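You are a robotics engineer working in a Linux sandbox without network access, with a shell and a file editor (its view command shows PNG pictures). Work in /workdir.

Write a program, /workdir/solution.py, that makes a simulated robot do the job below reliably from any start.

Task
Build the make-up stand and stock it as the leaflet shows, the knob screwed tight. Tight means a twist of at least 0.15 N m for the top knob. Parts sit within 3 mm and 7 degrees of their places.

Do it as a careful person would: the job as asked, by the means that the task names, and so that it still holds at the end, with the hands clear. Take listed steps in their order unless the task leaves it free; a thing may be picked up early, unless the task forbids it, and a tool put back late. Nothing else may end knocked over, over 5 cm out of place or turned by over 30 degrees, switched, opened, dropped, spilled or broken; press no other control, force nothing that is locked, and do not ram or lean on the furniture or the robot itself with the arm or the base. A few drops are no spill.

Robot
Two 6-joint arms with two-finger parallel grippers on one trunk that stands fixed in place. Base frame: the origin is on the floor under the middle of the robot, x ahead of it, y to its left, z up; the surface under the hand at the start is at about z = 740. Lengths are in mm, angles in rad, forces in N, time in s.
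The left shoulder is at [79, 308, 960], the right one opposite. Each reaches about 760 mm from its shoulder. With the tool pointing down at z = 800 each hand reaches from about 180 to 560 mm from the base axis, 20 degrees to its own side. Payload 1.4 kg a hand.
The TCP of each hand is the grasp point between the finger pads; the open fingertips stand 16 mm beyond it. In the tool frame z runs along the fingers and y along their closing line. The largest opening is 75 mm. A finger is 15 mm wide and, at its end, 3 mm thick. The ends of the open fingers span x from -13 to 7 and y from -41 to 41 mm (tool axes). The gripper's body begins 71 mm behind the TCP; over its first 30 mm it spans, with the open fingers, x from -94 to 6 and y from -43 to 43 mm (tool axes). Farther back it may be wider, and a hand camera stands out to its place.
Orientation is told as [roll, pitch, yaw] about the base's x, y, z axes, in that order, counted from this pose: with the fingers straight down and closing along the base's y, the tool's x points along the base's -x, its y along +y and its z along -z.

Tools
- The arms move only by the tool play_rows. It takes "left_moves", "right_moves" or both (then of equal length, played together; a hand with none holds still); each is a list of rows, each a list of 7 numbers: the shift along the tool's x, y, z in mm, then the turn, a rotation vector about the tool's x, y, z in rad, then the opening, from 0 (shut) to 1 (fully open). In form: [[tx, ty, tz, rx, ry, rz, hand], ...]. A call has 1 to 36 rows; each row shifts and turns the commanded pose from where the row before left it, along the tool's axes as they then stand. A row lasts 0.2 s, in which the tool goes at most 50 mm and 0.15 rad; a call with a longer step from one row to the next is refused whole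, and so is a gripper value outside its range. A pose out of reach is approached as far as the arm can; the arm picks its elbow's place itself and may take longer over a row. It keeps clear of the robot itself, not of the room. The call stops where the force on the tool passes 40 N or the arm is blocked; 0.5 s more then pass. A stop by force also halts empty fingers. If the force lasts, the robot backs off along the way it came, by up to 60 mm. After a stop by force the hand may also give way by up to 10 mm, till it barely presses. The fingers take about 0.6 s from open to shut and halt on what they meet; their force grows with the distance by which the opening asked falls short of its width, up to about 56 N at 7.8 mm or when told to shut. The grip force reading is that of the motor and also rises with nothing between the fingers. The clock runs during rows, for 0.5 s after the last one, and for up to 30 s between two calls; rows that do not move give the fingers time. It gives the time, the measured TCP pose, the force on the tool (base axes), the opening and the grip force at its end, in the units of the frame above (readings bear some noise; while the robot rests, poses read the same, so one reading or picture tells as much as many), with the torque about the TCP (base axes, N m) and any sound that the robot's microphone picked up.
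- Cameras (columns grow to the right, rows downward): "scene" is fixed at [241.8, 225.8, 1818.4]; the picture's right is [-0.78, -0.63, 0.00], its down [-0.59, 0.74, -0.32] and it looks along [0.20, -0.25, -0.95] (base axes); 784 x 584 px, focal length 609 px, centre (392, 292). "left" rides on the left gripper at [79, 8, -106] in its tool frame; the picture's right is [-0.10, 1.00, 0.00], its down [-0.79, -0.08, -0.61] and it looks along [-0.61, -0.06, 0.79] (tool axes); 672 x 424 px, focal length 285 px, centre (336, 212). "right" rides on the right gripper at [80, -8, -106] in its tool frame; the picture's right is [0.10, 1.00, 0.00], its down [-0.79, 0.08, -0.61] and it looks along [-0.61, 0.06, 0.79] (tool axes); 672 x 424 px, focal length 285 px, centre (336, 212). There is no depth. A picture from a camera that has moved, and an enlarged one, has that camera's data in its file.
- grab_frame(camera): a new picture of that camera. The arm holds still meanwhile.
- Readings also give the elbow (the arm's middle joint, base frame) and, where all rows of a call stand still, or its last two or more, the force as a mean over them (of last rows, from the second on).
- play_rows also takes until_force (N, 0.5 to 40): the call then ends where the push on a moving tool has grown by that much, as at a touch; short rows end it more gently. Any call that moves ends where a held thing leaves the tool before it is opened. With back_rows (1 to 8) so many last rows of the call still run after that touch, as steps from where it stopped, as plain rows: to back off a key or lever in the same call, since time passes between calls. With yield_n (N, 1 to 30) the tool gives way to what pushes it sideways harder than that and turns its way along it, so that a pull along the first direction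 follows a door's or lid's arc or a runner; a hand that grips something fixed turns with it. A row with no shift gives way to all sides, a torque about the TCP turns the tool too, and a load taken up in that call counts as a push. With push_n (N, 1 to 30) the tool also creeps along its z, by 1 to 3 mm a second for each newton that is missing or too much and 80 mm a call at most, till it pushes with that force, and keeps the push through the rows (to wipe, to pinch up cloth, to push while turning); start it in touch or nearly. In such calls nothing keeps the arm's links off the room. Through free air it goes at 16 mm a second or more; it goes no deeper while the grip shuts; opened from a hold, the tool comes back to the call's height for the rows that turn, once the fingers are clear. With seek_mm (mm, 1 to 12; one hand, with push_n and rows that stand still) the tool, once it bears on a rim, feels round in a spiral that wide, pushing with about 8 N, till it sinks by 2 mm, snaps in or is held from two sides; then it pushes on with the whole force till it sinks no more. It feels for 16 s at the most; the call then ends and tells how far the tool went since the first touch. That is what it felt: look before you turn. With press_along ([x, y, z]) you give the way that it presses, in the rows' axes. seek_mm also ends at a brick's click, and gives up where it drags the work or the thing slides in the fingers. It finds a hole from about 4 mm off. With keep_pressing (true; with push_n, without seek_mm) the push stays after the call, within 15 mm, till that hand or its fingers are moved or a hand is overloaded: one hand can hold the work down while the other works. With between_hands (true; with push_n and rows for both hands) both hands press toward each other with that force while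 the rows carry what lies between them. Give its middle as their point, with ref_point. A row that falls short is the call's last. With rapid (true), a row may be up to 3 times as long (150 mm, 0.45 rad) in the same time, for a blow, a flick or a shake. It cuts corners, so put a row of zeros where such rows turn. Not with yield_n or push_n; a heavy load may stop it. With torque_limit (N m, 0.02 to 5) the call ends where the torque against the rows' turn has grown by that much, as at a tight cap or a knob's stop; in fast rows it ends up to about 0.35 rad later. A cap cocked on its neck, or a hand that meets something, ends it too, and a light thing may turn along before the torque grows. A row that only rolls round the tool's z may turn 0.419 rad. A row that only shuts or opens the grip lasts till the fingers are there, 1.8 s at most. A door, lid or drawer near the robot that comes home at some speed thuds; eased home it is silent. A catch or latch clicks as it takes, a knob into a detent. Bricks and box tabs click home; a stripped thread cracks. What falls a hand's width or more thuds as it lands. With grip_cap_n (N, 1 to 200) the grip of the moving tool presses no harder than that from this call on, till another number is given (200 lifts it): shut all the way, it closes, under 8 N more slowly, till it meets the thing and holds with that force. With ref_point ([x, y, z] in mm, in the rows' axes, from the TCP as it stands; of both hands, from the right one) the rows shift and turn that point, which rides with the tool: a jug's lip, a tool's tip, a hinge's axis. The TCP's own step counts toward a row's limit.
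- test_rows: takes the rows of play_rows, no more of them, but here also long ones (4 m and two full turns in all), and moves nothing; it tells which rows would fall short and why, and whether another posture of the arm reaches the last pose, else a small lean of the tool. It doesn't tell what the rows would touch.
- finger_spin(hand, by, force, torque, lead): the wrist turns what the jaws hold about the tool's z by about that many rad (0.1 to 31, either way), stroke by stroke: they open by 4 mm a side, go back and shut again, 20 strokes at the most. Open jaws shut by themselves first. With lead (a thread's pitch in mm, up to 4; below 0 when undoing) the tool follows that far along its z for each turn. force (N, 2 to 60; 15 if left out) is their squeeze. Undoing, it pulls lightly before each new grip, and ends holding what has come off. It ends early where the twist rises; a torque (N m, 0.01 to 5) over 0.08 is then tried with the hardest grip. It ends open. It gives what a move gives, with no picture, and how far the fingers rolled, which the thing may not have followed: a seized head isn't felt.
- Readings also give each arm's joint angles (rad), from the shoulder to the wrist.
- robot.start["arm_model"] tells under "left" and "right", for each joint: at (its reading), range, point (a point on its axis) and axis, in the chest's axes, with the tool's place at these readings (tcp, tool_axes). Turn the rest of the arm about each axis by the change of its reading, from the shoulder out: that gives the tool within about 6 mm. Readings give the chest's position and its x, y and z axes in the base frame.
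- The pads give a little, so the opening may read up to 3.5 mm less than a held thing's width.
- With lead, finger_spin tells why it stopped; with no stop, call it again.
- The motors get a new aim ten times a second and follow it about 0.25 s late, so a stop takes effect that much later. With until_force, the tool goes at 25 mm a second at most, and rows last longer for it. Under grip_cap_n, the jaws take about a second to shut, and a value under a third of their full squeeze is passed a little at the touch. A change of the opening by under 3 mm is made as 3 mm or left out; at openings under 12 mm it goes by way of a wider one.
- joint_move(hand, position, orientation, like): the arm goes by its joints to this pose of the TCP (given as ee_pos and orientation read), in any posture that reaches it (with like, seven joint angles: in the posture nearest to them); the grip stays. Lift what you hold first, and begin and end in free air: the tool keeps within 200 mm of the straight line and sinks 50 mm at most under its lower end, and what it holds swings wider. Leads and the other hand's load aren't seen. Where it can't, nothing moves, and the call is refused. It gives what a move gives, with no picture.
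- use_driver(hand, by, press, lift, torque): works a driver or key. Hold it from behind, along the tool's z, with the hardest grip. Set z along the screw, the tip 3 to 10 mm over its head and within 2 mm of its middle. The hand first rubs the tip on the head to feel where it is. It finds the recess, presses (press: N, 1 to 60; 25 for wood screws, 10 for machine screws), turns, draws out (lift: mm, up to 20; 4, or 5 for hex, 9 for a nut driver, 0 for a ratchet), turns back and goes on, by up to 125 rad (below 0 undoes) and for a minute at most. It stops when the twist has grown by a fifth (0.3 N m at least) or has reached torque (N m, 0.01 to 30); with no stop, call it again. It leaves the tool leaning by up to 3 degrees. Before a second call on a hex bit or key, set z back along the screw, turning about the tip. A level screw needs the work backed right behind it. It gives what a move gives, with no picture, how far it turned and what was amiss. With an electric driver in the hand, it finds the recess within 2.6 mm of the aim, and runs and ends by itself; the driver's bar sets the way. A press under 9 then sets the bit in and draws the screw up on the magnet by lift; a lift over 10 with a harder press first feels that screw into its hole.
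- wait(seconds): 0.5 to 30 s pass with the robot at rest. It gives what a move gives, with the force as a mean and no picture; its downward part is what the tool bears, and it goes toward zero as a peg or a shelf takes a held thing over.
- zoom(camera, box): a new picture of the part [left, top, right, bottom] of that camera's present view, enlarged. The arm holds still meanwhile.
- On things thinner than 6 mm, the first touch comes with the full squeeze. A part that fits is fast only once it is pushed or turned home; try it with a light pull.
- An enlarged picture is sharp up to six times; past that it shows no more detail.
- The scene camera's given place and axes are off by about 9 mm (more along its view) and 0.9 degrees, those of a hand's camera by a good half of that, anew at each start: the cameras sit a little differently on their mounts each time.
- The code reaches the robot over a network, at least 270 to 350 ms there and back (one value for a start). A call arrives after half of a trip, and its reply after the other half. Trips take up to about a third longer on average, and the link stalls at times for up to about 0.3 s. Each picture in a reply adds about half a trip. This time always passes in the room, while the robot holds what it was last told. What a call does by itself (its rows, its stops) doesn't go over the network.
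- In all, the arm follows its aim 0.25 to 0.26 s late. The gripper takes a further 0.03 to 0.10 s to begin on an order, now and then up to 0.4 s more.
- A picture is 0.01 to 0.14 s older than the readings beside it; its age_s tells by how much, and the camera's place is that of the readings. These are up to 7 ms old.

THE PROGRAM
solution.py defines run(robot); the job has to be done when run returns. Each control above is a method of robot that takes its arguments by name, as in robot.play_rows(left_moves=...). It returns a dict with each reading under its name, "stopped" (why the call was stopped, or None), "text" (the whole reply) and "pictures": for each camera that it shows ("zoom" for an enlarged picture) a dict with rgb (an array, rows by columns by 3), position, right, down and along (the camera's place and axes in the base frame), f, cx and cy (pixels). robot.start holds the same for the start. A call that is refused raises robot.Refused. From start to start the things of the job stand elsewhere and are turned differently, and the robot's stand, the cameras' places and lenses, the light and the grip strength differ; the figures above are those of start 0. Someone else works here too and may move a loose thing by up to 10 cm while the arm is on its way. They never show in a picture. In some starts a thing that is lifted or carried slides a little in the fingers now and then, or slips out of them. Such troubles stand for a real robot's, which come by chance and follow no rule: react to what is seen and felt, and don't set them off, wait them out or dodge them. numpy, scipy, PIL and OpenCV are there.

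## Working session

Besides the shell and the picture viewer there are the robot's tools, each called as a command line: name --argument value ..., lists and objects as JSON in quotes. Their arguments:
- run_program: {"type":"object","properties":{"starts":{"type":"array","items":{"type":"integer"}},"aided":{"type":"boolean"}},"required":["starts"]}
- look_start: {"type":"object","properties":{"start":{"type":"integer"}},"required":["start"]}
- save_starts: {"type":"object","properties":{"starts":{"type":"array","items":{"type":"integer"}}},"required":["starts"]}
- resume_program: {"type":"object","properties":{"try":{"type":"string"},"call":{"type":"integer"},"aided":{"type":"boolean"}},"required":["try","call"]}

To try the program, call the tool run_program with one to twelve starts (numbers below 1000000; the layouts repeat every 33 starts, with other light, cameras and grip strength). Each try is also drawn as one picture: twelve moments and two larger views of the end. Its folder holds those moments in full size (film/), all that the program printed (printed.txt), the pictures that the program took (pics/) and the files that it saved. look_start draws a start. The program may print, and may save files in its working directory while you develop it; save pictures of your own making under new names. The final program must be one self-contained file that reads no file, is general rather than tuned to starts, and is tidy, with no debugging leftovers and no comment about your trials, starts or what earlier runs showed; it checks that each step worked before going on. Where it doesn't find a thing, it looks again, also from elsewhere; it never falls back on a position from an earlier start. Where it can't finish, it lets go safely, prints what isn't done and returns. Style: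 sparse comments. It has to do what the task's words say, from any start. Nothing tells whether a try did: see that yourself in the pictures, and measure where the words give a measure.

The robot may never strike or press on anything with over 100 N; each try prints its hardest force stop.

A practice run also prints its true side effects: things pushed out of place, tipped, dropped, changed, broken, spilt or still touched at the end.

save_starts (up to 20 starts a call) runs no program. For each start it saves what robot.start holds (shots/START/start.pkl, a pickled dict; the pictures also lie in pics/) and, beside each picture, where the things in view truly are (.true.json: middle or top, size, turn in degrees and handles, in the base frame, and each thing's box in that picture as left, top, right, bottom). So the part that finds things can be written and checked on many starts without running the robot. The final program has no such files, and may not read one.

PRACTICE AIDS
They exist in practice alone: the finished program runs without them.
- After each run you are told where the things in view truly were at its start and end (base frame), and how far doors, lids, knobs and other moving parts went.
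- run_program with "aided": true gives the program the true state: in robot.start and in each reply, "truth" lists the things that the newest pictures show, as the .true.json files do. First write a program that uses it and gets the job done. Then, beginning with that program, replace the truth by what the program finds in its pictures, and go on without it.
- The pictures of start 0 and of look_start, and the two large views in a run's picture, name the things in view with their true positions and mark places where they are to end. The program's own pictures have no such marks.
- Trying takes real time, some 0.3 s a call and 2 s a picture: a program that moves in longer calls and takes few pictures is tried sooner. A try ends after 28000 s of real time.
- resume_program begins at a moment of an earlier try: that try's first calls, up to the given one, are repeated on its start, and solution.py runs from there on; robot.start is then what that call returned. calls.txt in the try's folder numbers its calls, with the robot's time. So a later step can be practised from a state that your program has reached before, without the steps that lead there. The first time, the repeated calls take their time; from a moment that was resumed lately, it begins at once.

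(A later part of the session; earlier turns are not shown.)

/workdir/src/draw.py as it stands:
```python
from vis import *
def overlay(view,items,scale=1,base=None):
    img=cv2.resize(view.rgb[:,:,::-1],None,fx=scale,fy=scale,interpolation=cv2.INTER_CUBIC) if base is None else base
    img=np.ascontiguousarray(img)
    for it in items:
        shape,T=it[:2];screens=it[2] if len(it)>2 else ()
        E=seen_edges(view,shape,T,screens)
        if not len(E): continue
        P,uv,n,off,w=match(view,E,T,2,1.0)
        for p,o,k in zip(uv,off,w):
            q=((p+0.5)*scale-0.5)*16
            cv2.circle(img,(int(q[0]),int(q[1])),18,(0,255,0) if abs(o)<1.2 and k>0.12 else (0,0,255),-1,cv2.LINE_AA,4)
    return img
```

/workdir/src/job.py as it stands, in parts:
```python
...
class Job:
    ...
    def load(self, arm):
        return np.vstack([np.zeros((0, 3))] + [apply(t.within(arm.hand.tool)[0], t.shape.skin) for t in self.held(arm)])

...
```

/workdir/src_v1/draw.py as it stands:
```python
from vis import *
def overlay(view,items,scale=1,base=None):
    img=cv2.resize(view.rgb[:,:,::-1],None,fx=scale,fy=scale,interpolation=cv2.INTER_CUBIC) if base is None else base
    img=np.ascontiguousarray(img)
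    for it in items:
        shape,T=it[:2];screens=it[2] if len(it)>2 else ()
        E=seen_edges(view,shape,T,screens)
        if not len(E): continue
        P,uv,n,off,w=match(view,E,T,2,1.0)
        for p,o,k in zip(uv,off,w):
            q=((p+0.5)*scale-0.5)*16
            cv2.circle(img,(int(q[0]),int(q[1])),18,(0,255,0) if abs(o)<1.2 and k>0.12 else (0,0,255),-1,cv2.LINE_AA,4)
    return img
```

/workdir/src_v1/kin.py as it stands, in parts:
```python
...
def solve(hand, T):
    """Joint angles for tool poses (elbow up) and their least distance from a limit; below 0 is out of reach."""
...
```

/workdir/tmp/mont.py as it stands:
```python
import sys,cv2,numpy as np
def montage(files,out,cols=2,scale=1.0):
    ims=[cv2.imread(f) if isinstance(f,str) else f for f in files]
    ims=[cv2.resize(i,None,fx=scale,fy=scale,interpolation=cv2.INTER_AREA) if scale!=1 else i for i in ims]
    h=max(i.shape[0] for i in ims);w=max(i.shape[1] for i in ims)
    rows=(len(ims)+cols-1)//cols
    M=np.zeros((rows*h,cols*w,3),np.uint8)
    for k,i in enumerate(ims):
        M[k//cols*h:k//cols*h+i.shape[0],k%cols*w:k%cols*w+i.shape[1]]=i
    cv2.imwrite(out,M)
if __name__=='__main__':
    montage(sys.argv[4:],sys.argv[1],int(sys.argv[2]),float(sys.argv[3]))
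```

```bash
cd /workdir; sed -n 281,545p src/job.py
```

```text
        """Looks at a point with the hand's camera, from this far above it; gives the picture."""
        arm, out = self.arms[name], (point - shoulder(name)) * (1, 1, 0)
        for lean in np.array([15, 28, 40, 50]) * DEG:
            T = pose(tool_axes(np.arctan2(out[1], out[0]), lean))
            eye = point + height * (UP - np.tan(lean + 0.38) * out / norm(out))
            T[:3, 3] = eye - (T @ arm.hand.eye.T)[:3, 3]
            q, margin = solve(name, T)
            if margin > 0.1 and self.plan.room(name, q[None], 12)[0] > 35:
                self.go(arm, T, 12)
                return self.world.picture(name)

    def inspect(self, name, point, height):
        view = self.overlook(name, np.asarray(point, float), height)
        if view:
            self.world.look(view)
            self.world.discover([(view, (230, -620), (830, 620))])
        return view

    def glance(self, arm, thing):
        around = apply(thing.pose(), thing.shape.skin * 1.2) + np.resize(CUBE, (100, 3)) * 12
        return self.world.look(self.world.picture(arm.name, around), [thing])

    def scan(self):
        for arm in self.arms.values():
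            self.park(arm)
        self.world.scan_table()

    def search(self):
        """Looks for what is missing with the hands' cameras: where it was last, then all over the table."""
        places = [(*t.middle()[:2], TABLE) for t in self.world.things if t.lost]
        for point in places + [(x, y, TABLE) for y in (380, 100, -100, -380) for x in (420, 600)]:
            if set(self.world.missing()) - {"leaflet"}:
                any(self.inspect("left" if point[1] > 0 else "right", point, height) for height in (280, 200))

    def survey(self):
        """Finds the things; each arm then looks at some of them, which tells how it truly stands."""
        world = self.world
        self.scan()
        for name, kind in (("right", "small tier"), ("left", "large tier")):
            for kind, y, height in ((kind, 220 * SIDE[name], 300), ("base", 0, 190)):
                known = world.all(kind)
                if self.inspect(name, known[0].middle() if known else (520, y, TABLE), height) and kind == "base" and world.all(kind):
                    self.glance(self.arms[name], world.one(kind))
        self.search()
        if not all(world.all(kind) for kind in ("base", "large tier", "small tier", "rack")):
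            raise Trouble("parts of the stand are not to be found")
        self.plan.mark_ground()
        self.seats = {kind: seats(world, kind) for kind in ORDER}

    def take(self, move):
        world, arm, thing, grasp = self.world, self.arms[move.hand], move.thing, move.grasp
        hold, gap = inv(thing.pose()) @ move.pick, grasp.width + 2 * grasp.spare

        def aim(back):
            return backed(thing.pose() @ hold, back)

        self.go(arm, aim(BACK), gap)
        seen = world.look(world.picture(arm.name))
        self.say("seen", thing in seen, offset(move.pick, aim(0))[:3])
        if thing.missed and not self.glance(arm, thing) and thing.root() not in seen:
            world.lose(thing.root())
            raise Trouble("it is gone")
        if norm(offset(move.pick, aim(0)) * (1, 1, 1, 90, 90, 90 if thing.shape.period else 0)) > 15 \
                or self.plan.hand_room(aim(np.array([0, 14, 30.0])), gap, [thing]).min() < 0:
            return False
        arm.trim()
        arm.slide(aim(30), pace=8, still=1)
        self.glance(arm, thing)
        if norm(arm.pose()[:3, 3] - aim(30)[:3, 3]) > 15:
            raise Trouble("it has moved")
        arm.trim()
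        arm.slide(aim(0), pace=8, still=1)
        for _ in range(3):
            miss = offset(aim(0), arm.pose())
            self.say("at grasp", miss[:3], np.degrees(miss[3:]))
            if norm(miss * (0.8, 1.3, 0.8, 40, 20, 30 if thing.shape.period else 0)) < 2.4:
                break
            arm.trim(0.8)
            arm.slide(aim(11), aim(0), pace=6, still=2)
        before = offset(hold, inv(thing.pose()) @ arm.pose())
        if norm(before[:3]) > 7:
            raise Trouble("the fingers are held up")
        arm.grip(0)
        self.say("gap", arm.hand.gap, "of", grasp.width)
        if not max(grasp.width - 4, 1.5) < arm.hand.gap < grasp.width + 3:
            arm.grip(gap)
            raise Trouble("the grip is amiss")
        thing.reset(arm.hand.tool, inv(nudge(hold, before * (1, 0, 1, 0, 1, 0))), np.zeros(6))
        thing.loosen((1.2, 0.5, 1.2, 0.02, 0.025, 0.02), inv(thing.T))
        thing.seat, arm.grasp = None, grasp
        arm.withdraw(raised(arm.pose(), LIFT), 7)
        if thing.kind != "base":
            self.glance(arm, thing)
        return True

    def put(self, arm, thing, seat):
        grasp = arm.grasp._replace(T=inv(thing.T))
        score = self.plan.places(thing, arm.name, grasp, seat)[1]
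        if score.max() == -np.inf:
            score = self.plan.places(thing, arm.name, arm.grasp, seat)[1]
        if score.max() == -np.inf:
            raise Trouble("there is no room for the hand")
        fitting = Fitting(self, arm, thing, seat, seat.T @ turns(thing.shape)[score.argmax()])
        if "tier" in thing.kind and seat.parent:
            self.peek(arm, fitting)
        self.go(arm, fitting.aim(seat.mouth + HOVER), short=True)
        thing.loosen(SLIP, inv(thing.T))
        fitting.look(whole=True)
        if norm(fitting.miss()[:3] - (seat.mouth + HOVER) * UP) > 12:
            self.go(arm, fitting.aim(seat.mouth + HOVER))
        try:
            self.fit(fitting)
        except Trouble:
            if self.holds(arm):
                arm.slide(raised(arm.pose(), max(seat.mouth + HOVER - fitting.height(), 0)), pace=4)
            raise
        self.let_go(arm, thing, seat)
        miss, up = fitting.miss(), 8 if thing.kind == "knob" else 0
        self.say("put", miss[:3], np.degrees(miss[3:]))
        if thing.missed and not self.glance(arm, thing):
            self.world.lose(thing)
        elif seat.parent and norm(miss[:2]) < 4 and abs(miss[2] - up) < 2.5 and norm(miss[3:5]) < 0.1:
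            thing.constrain(seat.parent, raised(fitting.goal, up), (0.5, 0.5, 0.4 + up, 0.01, 0.01, 0.03 + up))
            thing.seat = seat if seat in self.seats[thing.kind] else None

    def fit(self, fitting):
        kind, seat = fitting.thing.kind, fitting.seat
        if not seat.parent:
            fitting.line_up(0)
        elif kind == "knob":
            return fitting.thread()
        else:
            for top in (seat.mouth, seat.mouth - 15) if "tier" in kind else (seat.mouth,):
                fitting.enter(top)
        fitting.lower()

    def peek(self, arm, fitting):
        """A tier will hide the stand, so the camera first looks past its rim."""
        tier, base, best = fitting.thing, fitting.seat.parent, []
        hover = fitting.aim(fitting.seat.mouth + HOVER + 15)
        shown = base if tier.kind == "large tier" else self.world.one("large tier")
        for T in pose(None, rz(np.arange(12) * np.pi / 6) @ (115, 0, 0)) @ hover:
            (q, margin), V = solve(arm.name, T), inv(T @ arm.hand.eye.T)
            if margin > 0.05 and self.plan.room(arm.name, q[None], round(arm.hand.gap), [tier], self.load(arm))[0] > 20:
                edges = seen_edges(self.world.lenses[arm.name], shown.shape, V @ shown.pose(), [(tier.shape, V @ T @ tier.T, 3)])
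                best.append((len(edges) - norm(T[:3, 3] - arm.pose()[:3, 3]) / 5, T))
        if best:
            self.go(arm, max(best, key=lambda b: b[0])[1])
            fitting.look(whole=True)

    def let_go(self, arm, thing, seat):
        thing.attach(seat.parent)
        arm.grip(self.plan.opening(arm.pose(), thing, arm.grasp))
        arm.withdraw(backed(arm.pose(), BACK), 9)
        thing.loosen((1, 1, 1.2, 0.02, 0.02, 0.02))
        if seat.parent:
            thing.root().loosen(2 * NUDGED)
        else:
            self.world.ground(thing)
        self.world.look(self.world.picture(arm.name), [t for t in self.world.things if t.rides(thing.root())])

    def shift_stand(self, arm, base, seat):
        """Carries the stand by its post, just clear of the table."""
        start = raised(base.pose(), TABLE - base.pose()[2, 3])
        steps = glide(pose(rz(heading(start)), start[:3, 3]), seat.T, 8) @ inv(base.T)
        arm.trim()
        arm.slide(*raised(steps, 12), pace=12, still=1)
        arm.trim()
        arm.slide(raised(steps[-1], -1), pace=4)
        arm.lead = np.zeros(6)
        arm.slide(arm.pose(), pace=5, still=1)
        self.let_go(arm, base, seat)

    def set_down(self, arm):
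        """Frees the hand: at a clear place if it can, else right where it is."""
        thing = self.held(arm)[0].root()
        stops = [] if thing.kind == "base" else self.plan.stops(thing)
        for stop in sorted(stops, key=lambda s: -self.plan.places(thing, arm.name, arm.grasp, s)[1].max())[:2]:
            with suppress(Trouble):
                if self.holds(arm):
                    self.put(arm, thing, stop)
        if self.holds(arm):
            free = arm.push
            while apply(thing.pose(), thing.shape.skin)[:, 2].min() > TABLE + 1 and arm.push < free + 6 and self.holds(arm):
                arm.slide(raised(arm.pose(), -4), pace=4, still=1)
            self.let_go(arm, thing, Seat(None, thing.pose(), 0))

    def recover(self):
        """Gets the hands free and clear after a mishap, and looks what has become of the things."""
        for arm in (self.arms[name] for name in sorted(self.busy)):
            with suppress(Trouble):
                if self.holds(arm):
                    self.set_down(arm)
            with suppress(Trouble):
                for thing in self.held(arm)[:1]:
                    self.world.lose(thing.root())
                gap = round(min(arm.hand.gap + 8, 75))
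                if self.plan.hand_room(arm.pose()[None], gap, ())[0] < 15:
                    arm.grip(gap)
                    arm.withdraw(backed(arm.pose(), 40), 8)
                self.world.look(self.world.picture(arm.name))
        with suppress(Trouble):
            self.scan()

    def step(self, kind):
        """Makes one move toward getting the things of a kind into their seats."""
        world = self.world
        world.watch_table()
        if any(t.missed > 1 and t.parent is None for t in world.things):
            self.scan()
        things = [t for t in world.all(kind) if t.seat is None and not t.lost]
        if not things or any(t.lost for t in world.things):
            self.search()
            things = [t for t in world.all(kind) if t.seat is None and not t.lost]
        move = things and self.plan.next_move(things, self.free_seats(kind))
        if not move:
            raise Trouble("it is out of reach" if things else "it is not to be found")
        self.say("MOVE", move.thing.kind, move.thing.pose()[:2, 3], move.hand, "lean %.0f" % np.degrees(np.pi - tilt(move.grasp.T)),
                 "score %.0f" % move.score, "to", seat_pose(move.seat)[:3, 3])
        self.plan.failed.append(move)
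        if self.take(move):
            (self.shift_stand if move.thing.kind == "base" else self.put)(self.arms[move.hand], move.thing, move.seat)
        self.plan.failed.pop()

    def free_seats(self, kind):
        return [s for s in self.seats[kind] if all(t.seat is not s for t in self.world.things)]

    def done(self, kind):
        return bool(self.seats) and not self.free_seats(kind) and (self.tight or kind != "knob")

    def fill(self, kind):
        troubles = 0
        for _ in range(10 + 4 * len(self.seats[kind])):
            if self.done(kind):
                return
            self.mark()
            try:
                if self.free_seats(kind):
                    self.step(kind)
                else:
                    Screwing(self).run()
                    self.tight = True
            except Trouble as trouble:
                self.say("TROUBLE", trouble)
                self.recover()
                troubles += 1
                if troubles > 5:
                    raise Trouble(f"{kind}: {trouble}")
        if not self.done(kind):
            raise Trouble(f"{kind}: it does not stay in its seat")

    def build(self):
        if not self.seats:
            self.survey()
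        for kind in ORDER:
            self.fill(kind)

    def finish(self):
        for arm in self.arms.values():
            with suppress(Trouble):
                self.park(arm)
        undone = [kind for kind in ORDER if not self.done(kind)]
        print("Not done: " + ", ".join(undone) if undone else "The stand is built and stocked, and its knob is tight.")
```

```bash
cd /workdir; cat tmp/sm.py; cat tmp/lg.sh; ls runs; ls runs/022_start6; grep -n "out of reach" runs/022_start*/log.txt | cut -c1-420
```

```text
import sys,re
for run in sys.argv[1:]:
    L=open(f'/workdir/runs/{run}/log.txt').read().split('\n');cur=None;print('==',run)
    def flush():
        if cur: print(cur['h'],f"looks {cur['n']} blind {cur['b']} nostand {cur['s']} gr {cur['g']} Fz {cur['F']:.0f}",*cur['x'])
    ks=[]
    for l in L:
        m=re.match(r'## c(\d+) t(\d+) (.*)',l)
        if m:
            w=m[3]
            if w.startswith('MOVE'):
                flush();p=re.match(r'MOVE (.*) \[(.*?)\] (\w)\w+ lean (\d+) score (\S+)',w);cur=dict(h=f"c{m[1]} t{m[2]} {p[1][:5]} {p[3]}{p[4]}:{p[5]}",n=0,b=0,s=0,g=0,F=0,x=[])
            elif not cur: print(l[:150])
            elif w.startswith('look'): cur['n']+=1;cur['b']+=w.split()[1]=='False';cur['s']+=w.split()[2]=='False'
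            elif w.startswith('at grasp'): cur['g']+=1
            elif w.startswith('put'): cur['x'].append(re.sub(r'\s+',' ',w))
            elif w.startswith('knob h'): cur['x'].append(w.split()[2][:-1]+('' if float(w.split()[-1])<.17 else '/'+w.split()[-3]+'/'+w.split()[-1]))
            elif w.startswith('seen True') or w.startswith('gap'): pass
            else: cur['x'].append(w[:100])
        elif cur and l.startswith('  c'):
            f=re.search(r'F \[(.*?)\]',l);cur['F']=max(cur['F'],float(f[1].split()[2]))
            t=re.search(r'gap \S+ \S+ (.*)',l)[1].strip()
            if t: cur['x'].append('<'+l.split()[0]+' '+t[:130]+'>')
        elif l.startswith(('REFUSED','Traceback','arm.')): print(l[:200])
    flush()
#!/bin/bash
# lg.sh run from to
sed -E 's/ +(left|right) joints allow.*//; s/ +/ /g; s/\[ /[/g' /workdir/runs/$1/log.txt | awk -v a=$2 -v b=$3 '{if(match($0,/^ ?c[0-9]+ /)){n=substr($1,2)+0} if(n>=a&&n<=b)print}' | cut -c1-${W:-170}
002_start0
003_start0
004_start0
005_start0
006_start0
007_start0
008_start0
009_start0
009_start17
010_start1
010_start12
010_start14
010_start19
011_start0
011_start6
012_start0
013_start6
014_start6
014_start8
015_start6
015_start8
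016_start8
017_start6
018_start8
019_start8
020_start8
021_start8
022_start4
022_start6
calls.txt
ck
film
film.png
lay.pkl
log.txt
ov
pics
printed.txt
snap
solution.py
runs/022_start6/log.txt:616:  c445 t887 play l n1 [438.2  97.9 891.3] F [ 0.1 -0.6 -0.4] gap 52.1 0.1   left hand out of reach, approached as far as the arm can: row 1 (row 1: the arm can't take that pose from this posture; short by 0.0 mm and 0.087 rad)
```

View /workdir/start0/pics/000_scene.png

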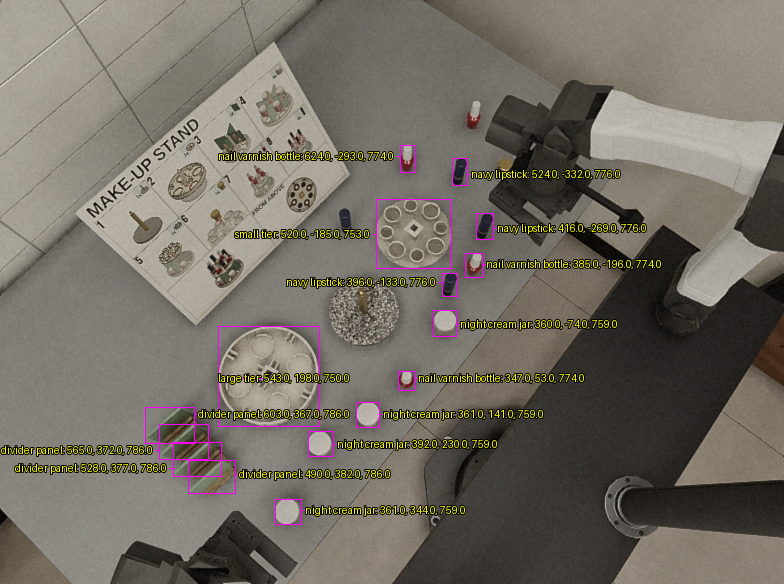

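```bash
cd /workdir; W=190 tmp/lg.sh 022_start6 420 462
```

```text
 c420 t832 play l n1 [439. 101.9 889.7] F [-1. -0.2 1.4] gap 52.0 0.1 
 c421 t840 play l n36 [444.1 98.8 891.6] F [-7.4 3.4 -1.7] gap 52.0 0.0 
 c422 t842 play l n5 [443.8 100.4 890.7] F [-6.9 3.4 -0.8] gap 52.0 0.0 
 p149 left f420 sma:0.95/369/s1/d0.4 kno:0.83/48/s1/d0.8
## c423 t842 knob h 1.93 [432.6 107. ] 2.7 twist -0.05
CHECKPOINT 423 real 1424
 c424 t844 play l n2 [443.1 99.3 891.2] F [-5.9 3.2 -1.1] gap 52.0 0.0 
 c425 t845 play l n1 [444.3 99.8 891.1] F [-7.2 4.9 0.5] gap 27.9 59.8 
 c426 t848 play l n7 [444.9 97.2 891.1] F [3.9 -1.9 5.7] gap 28.1 60.0 
 c427 t850 play l n7 [444.1 96.1 891.7] F [5.1 -4.3 7.2] gap 27.9 59.6 
 c428 t852 play l n7 [442.6 95.2 891.6] F [-1.3 -0.4 2.8] gap 27.9 59.8 
 c429 t854 play l n6 [440.4 95.2 891.2] F [-5.3 1.7 1.6] gap 27.9 60.0 
 c430 t856 play l n6 [438.8 97. 890.8] F [-4.9 1.7 1.8] gap 27.9 60.0 
 c431 t858 play l n6 [437.7 98.9 889.9] F [-5.5 1.6 1.7] gap 27.9 60.2 
 c432 t860 play l n1 [438.8 101. 889.8] F [-1.8 -0.9 2.4] gap 52.0 0.1 
 c433 t868 play l n36 [443.2 98.5 890.6] F [-7.7 3.8 -0.8] gap 52.0 0.0 
 c434 t869 play l n5 [444.3 99.5 890.8] F [2.6 -1.5 1.2] gap 52.0 0.1 
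 p150 left f419 sma:0.93/369/s0/d0.3 kno:0.90/48/s1/d0.8
## c435 t869 knob h 1.33 [432.4 107. ] 2.7 twist -0.06
CHECKPOINT 435 real 1473
 c436 t872 play l n2 [444. 99.2 890.5] F [-1.5 1.4 0.7] gap 52.0 0.1 
 c437 t873 play l n1 [444.5 99.2 890.8] F [7.2 -4. 5.4] gap 27.9 59.8 
 c438 t876 play l n7 [444.6 97.2 890.9] F [4.2 -2.9 7.7] gap 27.9 60.1 
 c439 t878 play l n7 [443.7 96.3 891. ] F [4.9 -4.1 6.5] gap 27.9 59.9 
 p151 left f365 sma:0.98/363/s1/d0.3 kno:0.97/30/s5/d1.4
## c440 t878 knob h 0.57 [432.5 107.2] 2.4 twist 0.47
 c441 t881 play l n7 [440.9 96.1 890.8] F [-2.3 -0.1 5.5] gap 28.1 59.9 
 p152 left f417 sma:0.94/370/s2/d1.1 kno:0.93/30/s3/d1.1
## c442 t881 knob h 0.12 [431. 107.8] -10.9 twist 0.76
 c443 t884 play l n6 [437.9 97.7 890.3] F [-5. 1.2 8. ] gap 28.1 59.7 
 p153 left f417 sma:0.93/368/s6/d2.1 kno:0.93/30/s2/d0.8
## c444 t884 knob h -0.06 [429.6 109.9] -35.2 twist 0.88
 c445 t887 play l n1 [438.2 97.9 891.3] F [0.1 -0.6 -0.4] gap 52.1 0.1 left hand out of reach, approached as far as the arm can: row 1 (row 1: the arm can't take that pose from this posture;
 c446 t890 play l n9 [433.6 109.1 922. ] F [-0.2 -0.1 -2.7] gap 52.1 0.0 
 p154 left f479 sma:0.92/416/s3/d2.4 kno:0.98/48/s2/d0.8
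## c447 t890 knob h 0.11 [430.8 110.8] -34.7 twist 0.01
CHECKPOINT 447 real 1512
 p155 scene f643 rac:0.99/171/s2/d1.1 var:0.88/17/s0/d0.5 var:0.85/88/s1/d1.0 var:0.86/86/s0/d0.8 lip:0.84/62/s0/d0.4
## c448 t890 MOVE varnish [564.8 141.5] left lean 25 score 36 to [461.7 154. 838.3]
 c449 t896 play l n8 [554.2 162.3 847.8] F [-3. 0.2 1.8] gap 32.1 0.0 
 p156 left f285 lar:0.96/26/s2/d2.0 sma:0.91/170/s4/d3.0 var:0.84/79/s2/d1.5 lip:0.73/62/s1/d1.0 lip:0.94/70/s0/d0.5
## c450 t896 seen True [0. 0. -0.]
 c451 t899 play l n6 [563.5 136. 827.4] F [-8.9 2.1 0.3] gap 32.1 0.0 
 p157 left f566 var:0.73/86/s2/d1.5
 c453 t902 play l n5 [568.7 129. 799. ] F [-8.8 3.3 2.1] gap 32.1 0.0 
## c453 t902 at grasp [3. -3.5 0.5] [0.6 0.5 0.1]
 c454 t904 play l n6 [571.1 128.9 799. ] F [-0.3 0. 1.6] gap 32.1 0.1 
## c454 t904 at grasp [1.2 -2.1 1.4] [0.3 0.2 0.2]
 c455 t906 play l n6 [570.5 130. 799. ] F [-8.9 2.6 1.2] gap 32.1 0.0 
## c455 t906 at grasp [2.2 -1.6 0.9] [0.3 0.2 0.1]
 c456 t908 play l n6 [570.2 131.5 798.6] F [-9.5 3.3 1.4] gap 32.1 0.2 
 c457 t909 play l n1 [572.1 132. 798.4] F [-10. 2.9 1. ] gap 15.9 60.0 
## c457 t909 gap 15.9 of 16.4
 c458 t911 play l n7 [580.3 130.3 821.5] F [0.4 -0.9 -5.1] gap 15.9 59.9 
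 p158 left f503 var*:0.88/57/s1/d0.7
 c460 t915 play l n8 [463.1 154.9 923.3] F [5.4 -0.4 1.1] gap 15.9 59.9 
 p159 left f285 sma:0.93/333/s1/d0.8 kno:1.00/48/s0/d0.3 pan:0.94/18/s1/d0.6 var*:0.87/55/s0/d0.1 lip:0.88/78/s0/d0.6 lip:0.88/96/s0/d0.8 lip:0.88/16/s0/d0.2
## c461 t915 look True True [-4. 9.9 26.1] [-1.2 1. 4.6]
 c462 t918 play l n10 [469.1 144.3 918.4] F [-1. 0.5 3.1] gap 15.9 60.5 
 p160 left f471 lar:1.00/15/s0/d0.5 sma:0.87/278/s2/d1.0 var*:0.79/57/s0/d0.2
## c463 t918 look True True [1.7 -0.3 21.6] [-0.3 -0.2 1. ]
```

```bash
cd /workdir; python tmp/sm.py 022_start4 | cut -c1-420
```

```text
== 022_start4
c21 t59 large l40:34 looks 14 blind 0 nostand 0 gr 1 Fz 4 put [-0.2 -0.3 -0.6] [-0.2 -0.1 -0.1]
c70 t134 panel l40:30 looks 6 blind 0 nostand 0 gr 1 Fz 5 put [ 1.5 -0.7 -0.5] [-0.2 -0.1 -1.2]
c98 t184 panel l28:33 looks 4 blind 0 nostand 0 gr 1 Fz 3 put [-0.9 -1.1 0. ] [-0.6 -0.4 -0.7]
c121 t224 base l42:30 looks 0 blind 0 nostand 0 gr 2 Fz 2
c137 t258 panel l15:32 looks 4 blind 0 nostand 0 gr 3 Fz 2 put [ 0.2 -0.2 -0.5] [ 0. -0.2 -0.4]
c161 t301 panel l25:37 looks 11 blind 0 nostand 11 gr 1 Fz 14 blocked blocked put [ 0. -0.5 -0.2] [-0. -0.1 0.3]
c200 t363 panel l28:31 looks 4 blind 3 nostand 0 gr 1 Fz 5 put [ 1.3 -0.8 -0.8] [-0.3 -0.2 -0.3]
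c223 t406 jar l0:30 looks 3 blind 3 nostand 0 gr 1 Fz 3 put [ 0.4 -0.1 0.2] [-0.2 -0.7 -0.1]
c242 t444 jar l49:33 looks 3 blind 0 nostand 0 gr 1 Fz 4 put [1.4 0.8 0.5] [ 0.1 -0.2 -0.1]
c261 t479 base r42:31 looks 0 blind 0 nostand 0 gr 1 Fz 4
c277 t521 jar l49:33 looks 4 blind 0 nostand 0 gr 1 Fz 4 put [1.5 0.3 0.5] [ 0. -0.1 -0.1]
c300 t562 base r42:31 looks 0 blind 0 nostand 0 gr 2 Fz 4
c316 t602 jar l42:32 looks 3 blind 0 nostand 0 gr 1 Fz 5 put [-0.7 -0.7 0.4] [-0.1 -0. -0.2]
c336 t639 small r35:34 looks 8 blind 0 nostand 6 gr 1 Fz 4 put [-1. -0.2 0.6] [ 0.2 -0.2 -0.1]
c368 t691 knob r57:19 looks 2 blind 0 nostand 2 gr 2 Fz 6 put [ 4.5 -1. 0. ] [ 0. -0. -0.1]
c387 t737 knob l25:35 looks 7 blind 0 nostand 0 gr 1 Fz 7 put [0.1 0.5 8.1] [ 0.3 0. -46.9] 7.5 7.2 6.8 6.6 6.3 5.9 5.6 5.4 5.0 4.7 4.3 4.0 3.3 2.9 2.6 2.3 1.7 1.2 0.3/57.5/0.24 0.4 0.3/57.6/0.72 0.4/29.5/0.66 0.4
c548 t1150 varni l34:36 looks 6 blind 0 nostand 0 gr 1 Fz 5 put [ 1.2 -0.2 -0.4] [-0.3 0.1 -0. ]
c576 t1199 varni r25:37 looks 3 blind 0 nostand 0 gr 1 Fz 3 put [-0.3 0.6 -0.5] [ 0.2 1. -0. ]
c597 t1238 varni r25:37 looks 4 blind 0 nostand 0 gr 1 Fz 3 put [-0. -0.9 -0. ] [-0.5 0.1 -0.1]
c619 t1272 varni r15:37 looks 3 blind 0 nostand 0 gr 1 Fz 3 put [ 1.1 -0.2 -0.4] [ 0.1 -0.2 -0. ]
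c639 t1303 lipst r54:26 looks 3 blind 1 nostand 1 gr 1 Fz 3 put [ 1.1 -0.4 -1.6] [-0.2 1.1 0.3]
c659 t1337 lipst r34:36 looks 5 blind 0 nostand 0 gr 1 Fz 7 put [ 2.3 0. -0.5] [-0. -1. -0.2]
c684 t1378 lipst r15:36 looks 3 blind 0 nostand 0 gr 1 Fz 3 put [-0.1 1.1 -1. ] [ 0.4 0.7 -0.1]
c704 t1410 lipst r25:37 looks 5 blind 0 nostand 0 gr 1 Fz 7 put [ 1.5 0.1 -0.7] [0.3 0.1 0.1]
```

```bash
cd /workdir; cat tmp/i2.py | head -30; sed -n 436,450p runs/022_start6/calls.txt | cut -c1-300; W=200 tmp/lg.sh 022_start4 425 445; W=200 tmp/lg.sh 022_start4 520 550
```

```text
import sys;sys.path.insert(0,'/workdir/src');sys.path.insert(0,'/workdir/tmp')
from rig import *
from mont import montage
def snap(run,n):
    w,cam,pic,white,grey=pickle.load(open(f'/workdir/runs/{run}/snap/{n:03d}.pkl','rb'))
    class L: pass
    for k in w.lenses: w.lenses[k]=L();w.lenses[k].white=white;w.lenses[k].grey=grey;w.lenses[k].f=609 if k=='scene' else 285
    for t in w.things: t.shape=SHAPES[t.kind]
    w.__class__=World;v=w.view(cam,pic);v.grey=grey
    return w,v
def crop(v,T,lines,half=70,k=4):
    im=np.ascontiguousarray(cv2.resize(v.rgb[:,:,::-1],None,fx=k,fy=k,interpolation=cv2.INTER_CUBIC));al=[]
    for pts,c in lines:
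        uv=(v.project(apply(T,pts))+.5)*k-.5;al.append(uv);cv2.polylines(im,[np.int32(uv*16)],True,c,1,cv2.LINE_AA,4)
    c=np.vstack(al).mean(0).astype(int);h=half*k
    return cv2.copyMakeBorder(im,h,h,h,h,0)[c[1]:c[1]+2*h,c[0]:c[0]+2*h]
def ring(r,z): return rz(np.arange(40)*np.pi/20)[:,:,0]*r+z*UP
def sq(h,z): return np.array([(h,h,z),(h,-h,z),(-h,-h,z),(-h,h,z)],float)
if __name__=='__main__':
    ims=[]
    for n in(24,28,34):
        w,v=snap('011_start0',n);t=w.one('large tier');w.measure(v,t);T=t.within(v.eye)[0]
        ims.append(crop(v,T,[(sq(6,104),(0,255,0)),(sq(6,106),(255,0,0)),(ring(4,118),(0,255,0)),(ring(4,120),(255,0,0))],70 if n>24 else 35,4 if n>24 else 8))
    montage(ims,'a.png',3)
436 871.7 s play_rows
437 873.4 s play_rows
438 875.7 s play_rows
439 877.9 s play_rows
440 878.2 s zoom
441 880.9 s play_rows
442 881.2 s zoom
443 883.9 s play_rows
444 884.3 s zoom
445 887.0 s play_rows
446 889.6 s play_rows
447 889.9 s zoom
448 890.6 s grab_frame
449 896.5 s play_rows
450 896.8 s grab_frame
 c425 t822 play r n27 [485.3 -8.4 897.8] F [-1.2 -0.3 1.1] gap 51.9 0.1 
 p164 right f475 sma:0.84/384/s1/d1.9 kno:0.84/50/s1/d0.6
## c426 t822 knob h 7.20 [480.4 -6.7] 57.8 twist -0.03
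CHECKPOINT 426 real 1335
 c427 t825 play r n2 [484.8 -9.8 895.9] F [-3.4 -1.5 -0.8] gap 51.9 0.0 
 c428 t826 play r n1 [485.5 -9.9 897.5] F [6.4 3.3 4. ] gap 28.1 60.0 
 c429 t832 play r n25 [486.5 -13.7 895.9] F [-7.5 -6.6 -0.2] gap 28.1 60.1 
 c430 t834 play r n1 [486.6 -14.4 896.7] F [-0.3 0.2 -0.7] gap 52.0 0.1 
 c431 t840 play r n27 [484.9 -9.6 897.3] F [-11.2 -5.1 -1.9] gap 52.0 0.1 
 p165 right f473 sma:0.86/378/s1/d0.9 kno:0.90/50/s1/d0.6
## c432 t840 knob h 6.88 [480.6 -7.3] 57.6 twist -0.04
CHECKPOINT 432 real 1362
 c433 t843 play r n2 [485.7 -10.8 896.2] F [0.8 0.6 3. ] gap 52.0 0.1 
 c434 t844 play r n1 [486. -10.5 895.9] F [-11.1 -5.4 -0.3] gap 28.1 60.0 
 c435 t850 play r n25 [485.4 -13.3 894.8] F [-5.6 -4.9 2.3] gap 28.1 59.9 
 c436 t852 play r n1 [485.6 -12.7 894.9] F [-5.6 -4.6 -1.5] gap 52.0 0.1 
 c437 t858 play r n27 [486.1 -11.4 896.5] F [-3.5 -1.3 -0.5] gap 52.0 0.2 
 p166 right f472 sma:0.86/378/s0/d0.3 kno:0.94/50/s1/d0.5
## c438 t858 knob h 6.63 [480.7 -7.4] 57.7 twist -0.04
CHECKPOINT 438 real 1387
 c439 t860 play r n2 [485.4 -11.6 895.9] F [-0.5 0.2 1. ] gap 52.0 0.1 
 c440 t862 play r n1 [485.3 -11. 895.4] F [-11.7 -6.4 0.7] gap 28.1 59.4 
 c441 t868 play r n25 [484.7 -13.3 894.3] F [-1.6 -1.5 2.5] gap 28.1 59.9 
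 c442 t870 play r n1 [484.5 -13.7 894.7] F [-0.2 0.5 1.2] gap 52.1 0.1 
 c443 t876 play r n27 [485.7 -10.5 896.7] F [-4.1 -2. -0.2] gap 52.1 0.0 
 p167 right f472 sma:0.87/376/s0/d0.1 kno:0.94/50/s1/d0.5
## c444 t876 knob h 6.32 [480.7 -7.6] 57.5 twist -0.03
CHECKPOINT 444 real 1413
 c445 t878 play r n2 [485.4 -11.2 895.8] F [1.4 1.4 2.1] gap 52.1 0.0 
 c520 t1095 play r n2 [486.3 -10.6 891.9] F [-6.4 -2.3 -0.2] gap 52.0 0.1 
 c521 t1097 play r n1 [486.2 -11.7 889. ] F [-7.8 -3.4 0.4] gap 28.1 60.0 
 c522 t1099 play r n7 [485.4 -11.3 888.1] F [6.8 3.9 4.4] gap 28.1 60.1 
 c523 t1101 play r n6 [485.5 -12.3 887.9] F [1.2 1.3 2.6] gap 28.1 59.8 
 c524 t1103 play r n6 [484.7 -11.8 887.5] F [-4.9 -3.6 -0.1] gap 28.1 60.1 
 c525 t1106 play r n6 [483.7 -11.6 887.3] F [-0.4 -0.5 2.6] gap 28.1 59.9 
 c526 t1107 play r n1 [483.9 -13.2 887. ] F [5.3 4.3 0.9] gap 52.0 0.1 
 c527 t1114 play r n27 [485.9 -11.5 891.1] F [-10.7 -4.8 -1.4] gap 52.0 0.0 
 p180 right f461 sma:0.81/371/s0/d0.3 kno:0.92/50/s1/d0.6
## c528 t1114 knob h 1.27 [481.3 -7.4] 57.9 twist -0.06
CHECKPOINT 528 real 1821
 c529 t1116 play r n2 [485.8 -11.4 890.7] F [-9.6 -5.4 -2.8] gap 52.0 0.1 
 c530 t1118 play r n1 [485.9 -11.3 890.7] F [-4.9 -1.7 -0.1] gap 28.1 59.9 
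 c531 t1120 play r n7 [485.2 -10.3 889.9] F [5.4 3. 6.6] gap 28.1 59.3 
 c532 t1122 play r n6 [485.9 -11.6 889.7] F [5.3 3.4 6.6] gap 28.1 60.0 
 c533 t1124 play r n6 [486.1 -12.8 889.4] F [-6.9 -4.1 0.7] gap 28.1 59.8 
 c534 t1126 play r n6 [485.2 -12.9 889.1] F [-7.8 -6.2 0.8] gap 28.1 60.1 
 p181 right f391 sma:0.96/368/s1/d2.0 kno:0.94/32/s3/d1.3
## c535 t1126 knob h 0.31 [480.9 -5.8] 57.5 twist 0.24
 c536 t1130 play r n1 [485.3 -13.4 889.9] F [-0.8 -1.3 -1. ] gap 52.0 0.0 
 c537 t1136 play r n27 [484.7 -9.1 889.2] F [-10.5 -5.7 -2.1] gap 52.0 0.0 
 p182 right f458 sma:0.80/371/s1/d0.8 kno:0.94/50/s0/d0.3
## c538 t1136 knob h 0.40 [481.1 -6.4] 57.9 twist -0.08
CHECKPOINT 538 real 1870
 c539 t1138 play r n2 [485.4 -10. 889. ] F [-7.6 -3.5 -1. ] gap 52.0 0.0 
 c540 t1140 play r n1 [485.7 -9.5 889.1] F [7.2 5.4 5.8] gap 28.1 60.6 
 c541 t1142 play r n7 [485.9 -9. 888.4] F [6.8 1.3 6.3] gap 28.1 60.0 
 p183 right f379 sma:0.88/369/s1/d1.2 kno:0.94/32/s0/d0.3
## c542 t1142 knob h 0.37 [480.2 -6. ] 57.6 twist 0.72
 c543 t1146 play r n6 [488.1 -8.3 888.6] F [7.2 2.7 6.5] gap 28.1 60.4 
 p184 right f357 sma:0.92/368/s9/d2.7 kno:0.94/33/s0/d0.3
## c544 t1146 knob h 0.44 [481. -4.4] 29.5 twist 0.66
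 c545 t1148 play r n1 [484.9 -8.8 887.7] F [0.6 0.9 0.2] gap 52.0 0.1 
 c546 t1150 play r n5 [471.5 -17.9 915.7] F [6.2 5.2 0.5] gap 52.0 0.1 
 p185 right f509 sma:0.93/401/s2/d1.2 kno:1.00/48/s0/d0.4
## c547 t1150 knob h 0.47 [481.5 -3.5] 29.7 twist -0.04
CHECKPOINT 547 real 1901
 p186 scene f604 var:0.77/88/s0/d0.2 var:0.78/87/s0/d0.3 var:0.76/88/s0/d0.3 var:0.74/86/s0/d0.5 lip:0.79/96/s0/d0.2 lip:0.79/96/s0/d0.2 lip:0.78/94/s0/d0.2 lip:0.73/96/s0/d0.2
## c548 t1150 MOVE varnish [354.7 -36.2] left lean 34 score 36 to [527.3 22.7 838. ]
 c549 t1159 play r n20 [157. -514.2 989.9] F [0.2 0.5 0. ] gap 52.0 0.1 
 c550 t1163 play l n17 [330.2 -27.1 844.3] F [-3.8 4.5 2. ] gap 32.0 0.0 
 p187 left f285 lar:0.89/133/s1/d0.6 sma:0.75/342/s2/d0.4 kno:1.00/51/s0/d0.4 pan:0.93/30/s0/d0.5 pan:0.71/24/s3/d1.0 jar:0.73/83/s2/d0.7 jar:0.79/28/s0/d0.2 var:0.77/31/s2/d1.4 var:0.79/70/s1/d0.5 va
## c551 t1163 seen True [-0. -0.1 0. ]
```

```bash
cd /workdir; cat > tmp/k1.py <<'E'
import sys,glob;sys.path.insert(0,'/workdir/src')
from rig import *
for run in sys.argv[1:]:
    for n in sorted(int(f.split('/')[-1][:-4]) for f in glob.glob(f'/workdir/runs/{run}/ck/*.pkl')):
        j,st=pickle.load(open(f'/workdir/runs/{run}/ck/{n}.pkl','rb'))
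        if n>330: print(n,*[f"{k[0]} {np.degrees(solve(k,a.told)[0]-a.hand.joints.q)}" for k,a in j.arms.items()])
E
OMP_NUM_THREADS=1 python tmp/k1.py 022_start6 | sed -n '6,16p'; OMP_NUM_THREADS=1 python tmp/k1.py 022_start4 | tail -12
```

```text
371 l [0.2 0.1 0.4 0.1 0.5 0.7] r [-0.1  0.5 -1.   0.7 -0.2 -0.3]
379 l [0.3 0.3 0.1 0.3 0.6 0.6] r [-0.   0.5 -0.9  0.5 -0.1 -0.2]
387 l [0.4 0.  0.4 0.3 0.5 0.8] r [-0.   0.5 -0.9  0.5 -0.1 -0.2]
395 l [ 0.3  0.3 -0.   0.4  0.5  0.6] r [-0.2  0.5 -0.9  0.6 -0.1 -0.2]
403 l [ 0.5 -0.1  0.4  0.   0.6  0.6] r [-0.2  0.3 -0.7  0.5 -0.1 -0.2]
411 l [0.7 0.2 0.2 0.1 0.8 0.8] r [-0.2  0.3 -0.7  0.5 -0.1 -0.2]
423 l [ 0.7  0.5 -0.5  0.8  0.7  0.9] r [-0.2  0.3 -0.7  0.5 -0.1 -0.2]
435 l [ 0.9  0.7 -0.8  1.2  0.8  1. ] r [-0.2  0.4 -0.8  0.5 -0.  -0.2]
447 l [ 1.4  1.1 -2.4  2.8  0.5 -3.9] r [-0.2  0.4 -0.8  0.5 -0.  -0.2]
471 l [ 1.4  1.4 -3.   2.8 -0.3 -4.5] r [-0.2  0.4 -0.8  0.5 -0.  -0.2]
493 l [ 1.5  0.1 -0.6  1.6  0.3 -3.9] r [-0.2  0.4 -0.8  0.5 -0.  -0.2]
510 l [ 0.5  0.7 -1.1  0.4  0.4  0.8] r [ 0.2 -0.1  0.3  0.2 -0.5 -0. ]
519 l [ 0.5  0.7 -1.1  0.4  0.4  0.8] r [ 0.2 -0.5  1.4 -0.7 -0.6 -0.1]
528 l [ 0.5  0.7 -1.1  0.4  0.4  0.8] r [ 0.3 -0.3  0.9 -0.4 -0.5 -0.1]
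538 l [ 0.5  0.7 -1.1  0.4  0.4  0.8] r [ 0.2  0.2 -0.2  0.5 -0.4 -0.2]
547 l [ 0.5  0.7 -1.1  0.4  0.4  0.8] r [ 0.3 -0.4  0.   0.7 -0.3 -0.1]
575 l [-0.2  1.  -1.8  1.6  0.5 -0.3] r [ 0.1 -0.5  0.4  0.4 -0.   0.4]
596 l [ 0.6  0.6 -0.8  0.2  0.   1. ] r [ 0.2  0.2 -0.8  1.2 -0.1  0.2]
618 l [ 0.6  0.7 -0.8  0.1  0.1  0.9] r [ 0.2 -0.4  0.1  0.5  0.3  0.5]
638 l [ 0.6  0.7 -0.8  0.1  0.1  0.9] r [ 0.  -0.5 -0.   0.5  0.3  0.7]
658 l [ 0.6  0.7 -0.8  0.1  0.2  1. ] r [ 0.  -0.5  0.1  0.4 -0.7 -0.3]
683 l [ 0.7  0.7 -0.8  0.1  0.2  0.9] r [ 0.2 -0.9  0.9  0.2  0.5  0.7]
703 l [ 0.6  0.7 -0.7  0.   0.2  0.9] r [ 0.2 -0.5 -0.2  0.7  0.4  0.7]
```

```bash
cd /workdir; python tmp/sm.py 022_start6 | cut -c1-300 | head -14; grep -n "blocked" runs/022_start6/log.txt | head
```

```text
== 022_start6
c21 t59 large l15:36 looks 11 blind 0 nostand 6 gr 1 Fz 6 put [-2. -0.7 0.2] [-0.1 0.1 -1.2]
c60 t114 panel l0:34 looks 4 blind 3 nostand 0 gr 1 Fz 6 put [ 0.3 0.3 -0.9] [0.2 0.2 0.2]
c83 t152 panel l15:35 looks 3 blind 0 nostand 0 gr 1 Fz 8 put [-0.4 0.2 0.3] [ 0.1 0.1 -0.3]
c104 t186 panel l15:36 looks 15 blind 14 nostand 0 gr 1 Fz 13 blocked blocked put [2.2 0.1 0.4] [ 0.2 -0.4 -0.5]
c151 t262 panel l0:36 looks 11 blind 10 nostand 0 gr 1 Fz 11 blocked put [ 2.4 -2.1 -0.4] [-1.3 -0.8 -0.2]
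c192 t332 jar r49:28 looks 3 blind 0 nostand 0 gr 2 Fz 3 put [1.3 0.7 0.7] [-0.2 -0.2 0.2]
c213 t375 jar l0:32 looks 4 blind 3 nostand 0 gr 1 Fz 3 put [ 0.4 -0. -0.4] [ 0.4 -0.7 -0.2]
c235 t414 jar l49:32 looks 3 blind 0 nostand 0 gr 2 Fz 6 put [1.7 1.1 0.2] [ 0.1 0.1 -0.6]
c256 t450 jar r42:33 looks 4 blind 0 nostand 0 gr 2 Fz 4 put [-0.6 2.5 0.1] [ 0. -0. -0.1]
c280 t493 small r35:32 looks 10 blind 0 nostand 8 gr 1 Fz 3 put [-1.1 -0.5 1. ] [ 0.1 -0.4 -0.3]
c316 t546 knob r42:34 looks 3 blind 0 nostand 0 gr 1 Fz 8 put [-0.7 -0.5 7.8] [ 0. 0.6 -46.5] 7.6 7.3 6.8 6.3 5.7 5.1 4.5 3.8 3.2 2.5 1.9 1.3 0.5/2.4/0.47 0.1/-10.9/0.76 -0.0/-35.2/0.88 <c445 left hand out of reach, approached as far as the arm can: row 1 (row 1: the arm can't take that pose from th
c448 t890 varni l25:36 looks 4 blind 0 nostand 0 gr 3 Fz 6 put [-0.8 -0.8 -0.5] [0.1 0.9 0.4]
c472 t929 varni l15:36 looks 4 blind 0 nostand 0 gr 1 Fz 8 put [-0.8 0.5 -0.7] [0.2 0. 0.1]
179:## c129 t227 blocked
196:## c140 t243 blocked
238:## c169 t300 blocked
```

```bash
cd /workdir; W=170 tmp/lg.sh 022_start6 104 150
```

```text
 c105 t193 play l n19 [479.1 487.2 864.3] F [0.1 0.4 2.7] gap 19.0 0.1 
 p46 left f285 rac:0.97/234/s1/d0.5 pan:0.95/64/s0/d0.2 pan:1.00/50/s0/d0.1 jar:0.80/64/s1/d1.1 jar:0.87/63/s1/d0.5
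## c106 t193 seen True [0.1 -0.1 -0. ]
 c107 t195 play l n5 [479.2 496.4 840.8] F [-0.2 -1.3 2.1] gap 19.0 0.1 
 p47 left f477 pan:0.98/64/s2/d1.8
 c109 t198 play l n5 [475.6 505.9 812.6] F [0.4 -0.3 1.9] gap 19.0 0.1 
## c109 t198 at grasp [-1.6 -1.1 0.2] [-0.4 -0.5 -1. ]
 c110 t199 play l n1 [475.4 505.9 812.4] F [4.8 1.8 4.7] gap 4.0 60.0 
## c110 t199 gap 4.0 of 5
 c111 t201 play l n6 [475.4 507.2 834.7] F [1.5 -0.2 -2.9] gap 4.0 59.6 
 p48 left f401 pan*:1.00/32/s2/d2.6
 c113 t207 play l n20 [496.5 111.4 875.7] F [6.1 -3.1 1.1] gap 4.0 59.7 
 p49 left f285 lar:0.97/195/s0/d0.7 sma:1.00/314/s2/d1.3 bas:0.90/79/s0/d0.2 kno:1.00/48/s0/d0.5 pan*:0.91/32/s0/d0.7 pan:1.00/40/s0/d0.2 jar:0.81/47/s0/d0.7 var:0.87/54/
## c114 t207 look True True [4.7 19.8 52.1] [0.7 0.2 7.1]
 c115 t210 play l n4 [488.5 91.7 856.9] F [1.2 -0.6 2.3] gap 4.0 60.2 
 c116 t211 play l n5 [491. 91.5 844.6] F [-0.1 0.4 1.7] gap 4.0 60.1 
 p50 left f454 lar:0.91/200/s2/d1.3 bas:0.86/71/s0/d0.1
## c117 t211 look False True [1.5 0.7 21.6] [0.1 -0.1 -0.2]
 c118 t214 play l n6 [490.2 91.3 843.6] F [0.1 0.2 2.5] gap 4.0 60.0 
 p51 left f456 lar:0.93/206/s1/d1.0 bas:0.87/71/s0/d0.3
## c119 t214 look False True [0.6 0.8 20.7] [0.2 0.1 -0.1]
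 c120 t216 play l n6 [489.1 91.2 843.8] F [1.8 -0.7 1.6] gap 4.0 59.5 
 p52 left f461 lar:0.92/211/s0/d0.5 bas:0.86/70/s0/d0.2
## c121 t216 look False True [-0.7 0.9 20.9] [0.3 0.3 -0.2]
 c122 t219 play l n6 [488.8 90.7 842.5] F [4.2 -2.3 -0.2] gap 4.0 59.8 
 p53 left f463 lar:0.90/212/s1/d0.6 bas:0.78/69/s0/d0.3
## c123 t219 look False True [-1.4 -0.3 19.2] [-0.1 0.2 -0.3]
 c124 t222 play l n7 [490.1 90.8 845.1] F [-1. -0.1 1.9] gap 4.0 59.7 
 p54 left f456 lar:0.92/213/s0/d0.3 bas:0.79/72/s0/d0.1
## c125 t222 look False True [0.2 -1. 21.9] [-0.2 0. -0.3]
 c126 t224 play l n6 [489.8 91.1 845.1] F [1.5 -0.6 1.5] gap 4.0 60.4 
 p55 left f458 lar:0.92/213/s0/d0.3 bas:0.82/71/s0/d0.1
## c127 t224 look False True [-0.4 -0.8 22.2] [-0.1 0.1 -0.3]
 c128 t227 play l n6 [489.5 90.7 836.6] F [2.2 -0.6 12.8] gap 4.0 60.0 
 p56 left f469 lar:0.92/200/s8/d1.9 bas:0.76/62/s0/d0.1
## c129 t227 look False True [0.1 -0.8 14.3] [-0.1 -0. -0.2]
## c129 t227 blocked
 c130 t230 play l n8 [488.5 90.5 843.5] F [5.2 -2.3 0.4] gap 4.0 59.7 
 c131 t232 play l n6 [488.8 91.2 845. ] F [1. -0.5 0. ] gap 4.0 60.3 
 p57 left f461 lar:0.92/213/s2/d0.9 bas:0.80/70/s0/d0.1
## c132 t232 look False True [-1.7 -0.4 21.7] [-0. 0.4 -0.2]
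 c133 t235 play l n6 [489.4 91.6 842.6] F [5.7 -3.7 0. ] gap 4.0 60.4 
 p58 left f462 lar:0.90/210/s3/d1.1 bas:0.81/68/s0/d0.2
## c134 t235 look False True [-1.4 -0.5 19.3] [-0.1 0. -0.2]
 c135 t238 play l n7 [490.4 91.7 845.3] F [4. -1.9 0.7] gap 4.0 59.7 
 p59 left f455 lar:0.90/209/s1/d1.0 bas:0.73/70/s0/d0.1
## c136 t238 look False True [-0.1 -1. 22.1] [-0.2 -0.2 -0.2]
 c137 t240 play l n6 [490.5 91.7 845.8] F [2.1 -0.5 1.4] gap 4.0 59.8 
 p60 left f454 lar:0.93/212/s0/d0.4 bas:0.77/71/s0/d0.1
## c138 t240 look False True [0.2 -0.7 22.6] [-0.1 -0.2 -0.2]
 c139 t243 play l n6 [489.6 92.1 837. ] F [4.5 -2.7 11.9] gap 4.0 59.9 
 p61 left f468 lar:0.90/194/s4/d1.5 bas:0.83/65/s0/d0.1
## c140 t243 look False True [-0.1 -0.5 14.6] [-0.1 -0.3 -0.1]
## c140 t243 blocked
 c141 t251 play l n36 [489.3 91.9 832.5] F [1.6 1.2 -2.1] gap 4.0 60.2 
 c142 t253 play l n2 [491.6 92.2 835.4] F [-9.1 4.1 -0.3] gap 4.0 59.7 
 p62 left f463 lar:0.92/193/s15/d1.3 bas:0.59/63/s0/d0.2
## c143 t253 look False True [2.2 0.1 12.5] [0. -0.8 -0. ]
 c144 t255 play l n4 [491.4 91.9 833.1] F [-1. 1.1 1.4] gap 4.0 60.2 
 p63 left f463 lar:0.87/203/s1/d0.3 bas:0.87/62/s4/d0.7
## c145 t255 look False True [2. 0.2 10.5] [0.2 -0.5 -0.1]
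 c146 t257 play l n5 [491.2 92.7 824.3] F [-2. 0.9 2.2] gap 4.0 59.6 
 c147 t258 play l n2 [491.8 93.2 822.6] F [1.5 0.1 5.3] gap 4.0 60.5 
 c148 t260 play l n1 [491.8 92.9 821.6] F [0.9 -0.3 2.1] gap 26.0 0.1 
 c149 t262 play l n7 [477.9 94. 866.6] F [0. 0.2 -3.5] gap 26.0 0.1 
 p64 left f285 lar:0.93/254/s3/d1.5 bas:0.87/77/s1/d0.5 pan:0.94/31/s1/d1.5 pan:0.64/22/s0/d0.1 pan:1.00/57/s0/d0.2
## c150 t262 put [2.2 0.1 0.4] [0.2 -0.4 -0.5]
CHECKPOINT 150 real 408
 p65 scene f643 rac:0.99/204/s4/d1.1 sma:0.95/131/s0/d0.7 bas:0.97/71/s1/d0.8 jar:0.86/64/s0/d0.7 jar:0.77/96/s0/d0.7 jar:0.79/95/s0/d0.6 jar:0.67/97/s0/d0.4 var:0.85/88/
## c151 t262 MOVE panel [355.8 457.3] left lean 0 score 36 to [432. 57.2 758.2]
```

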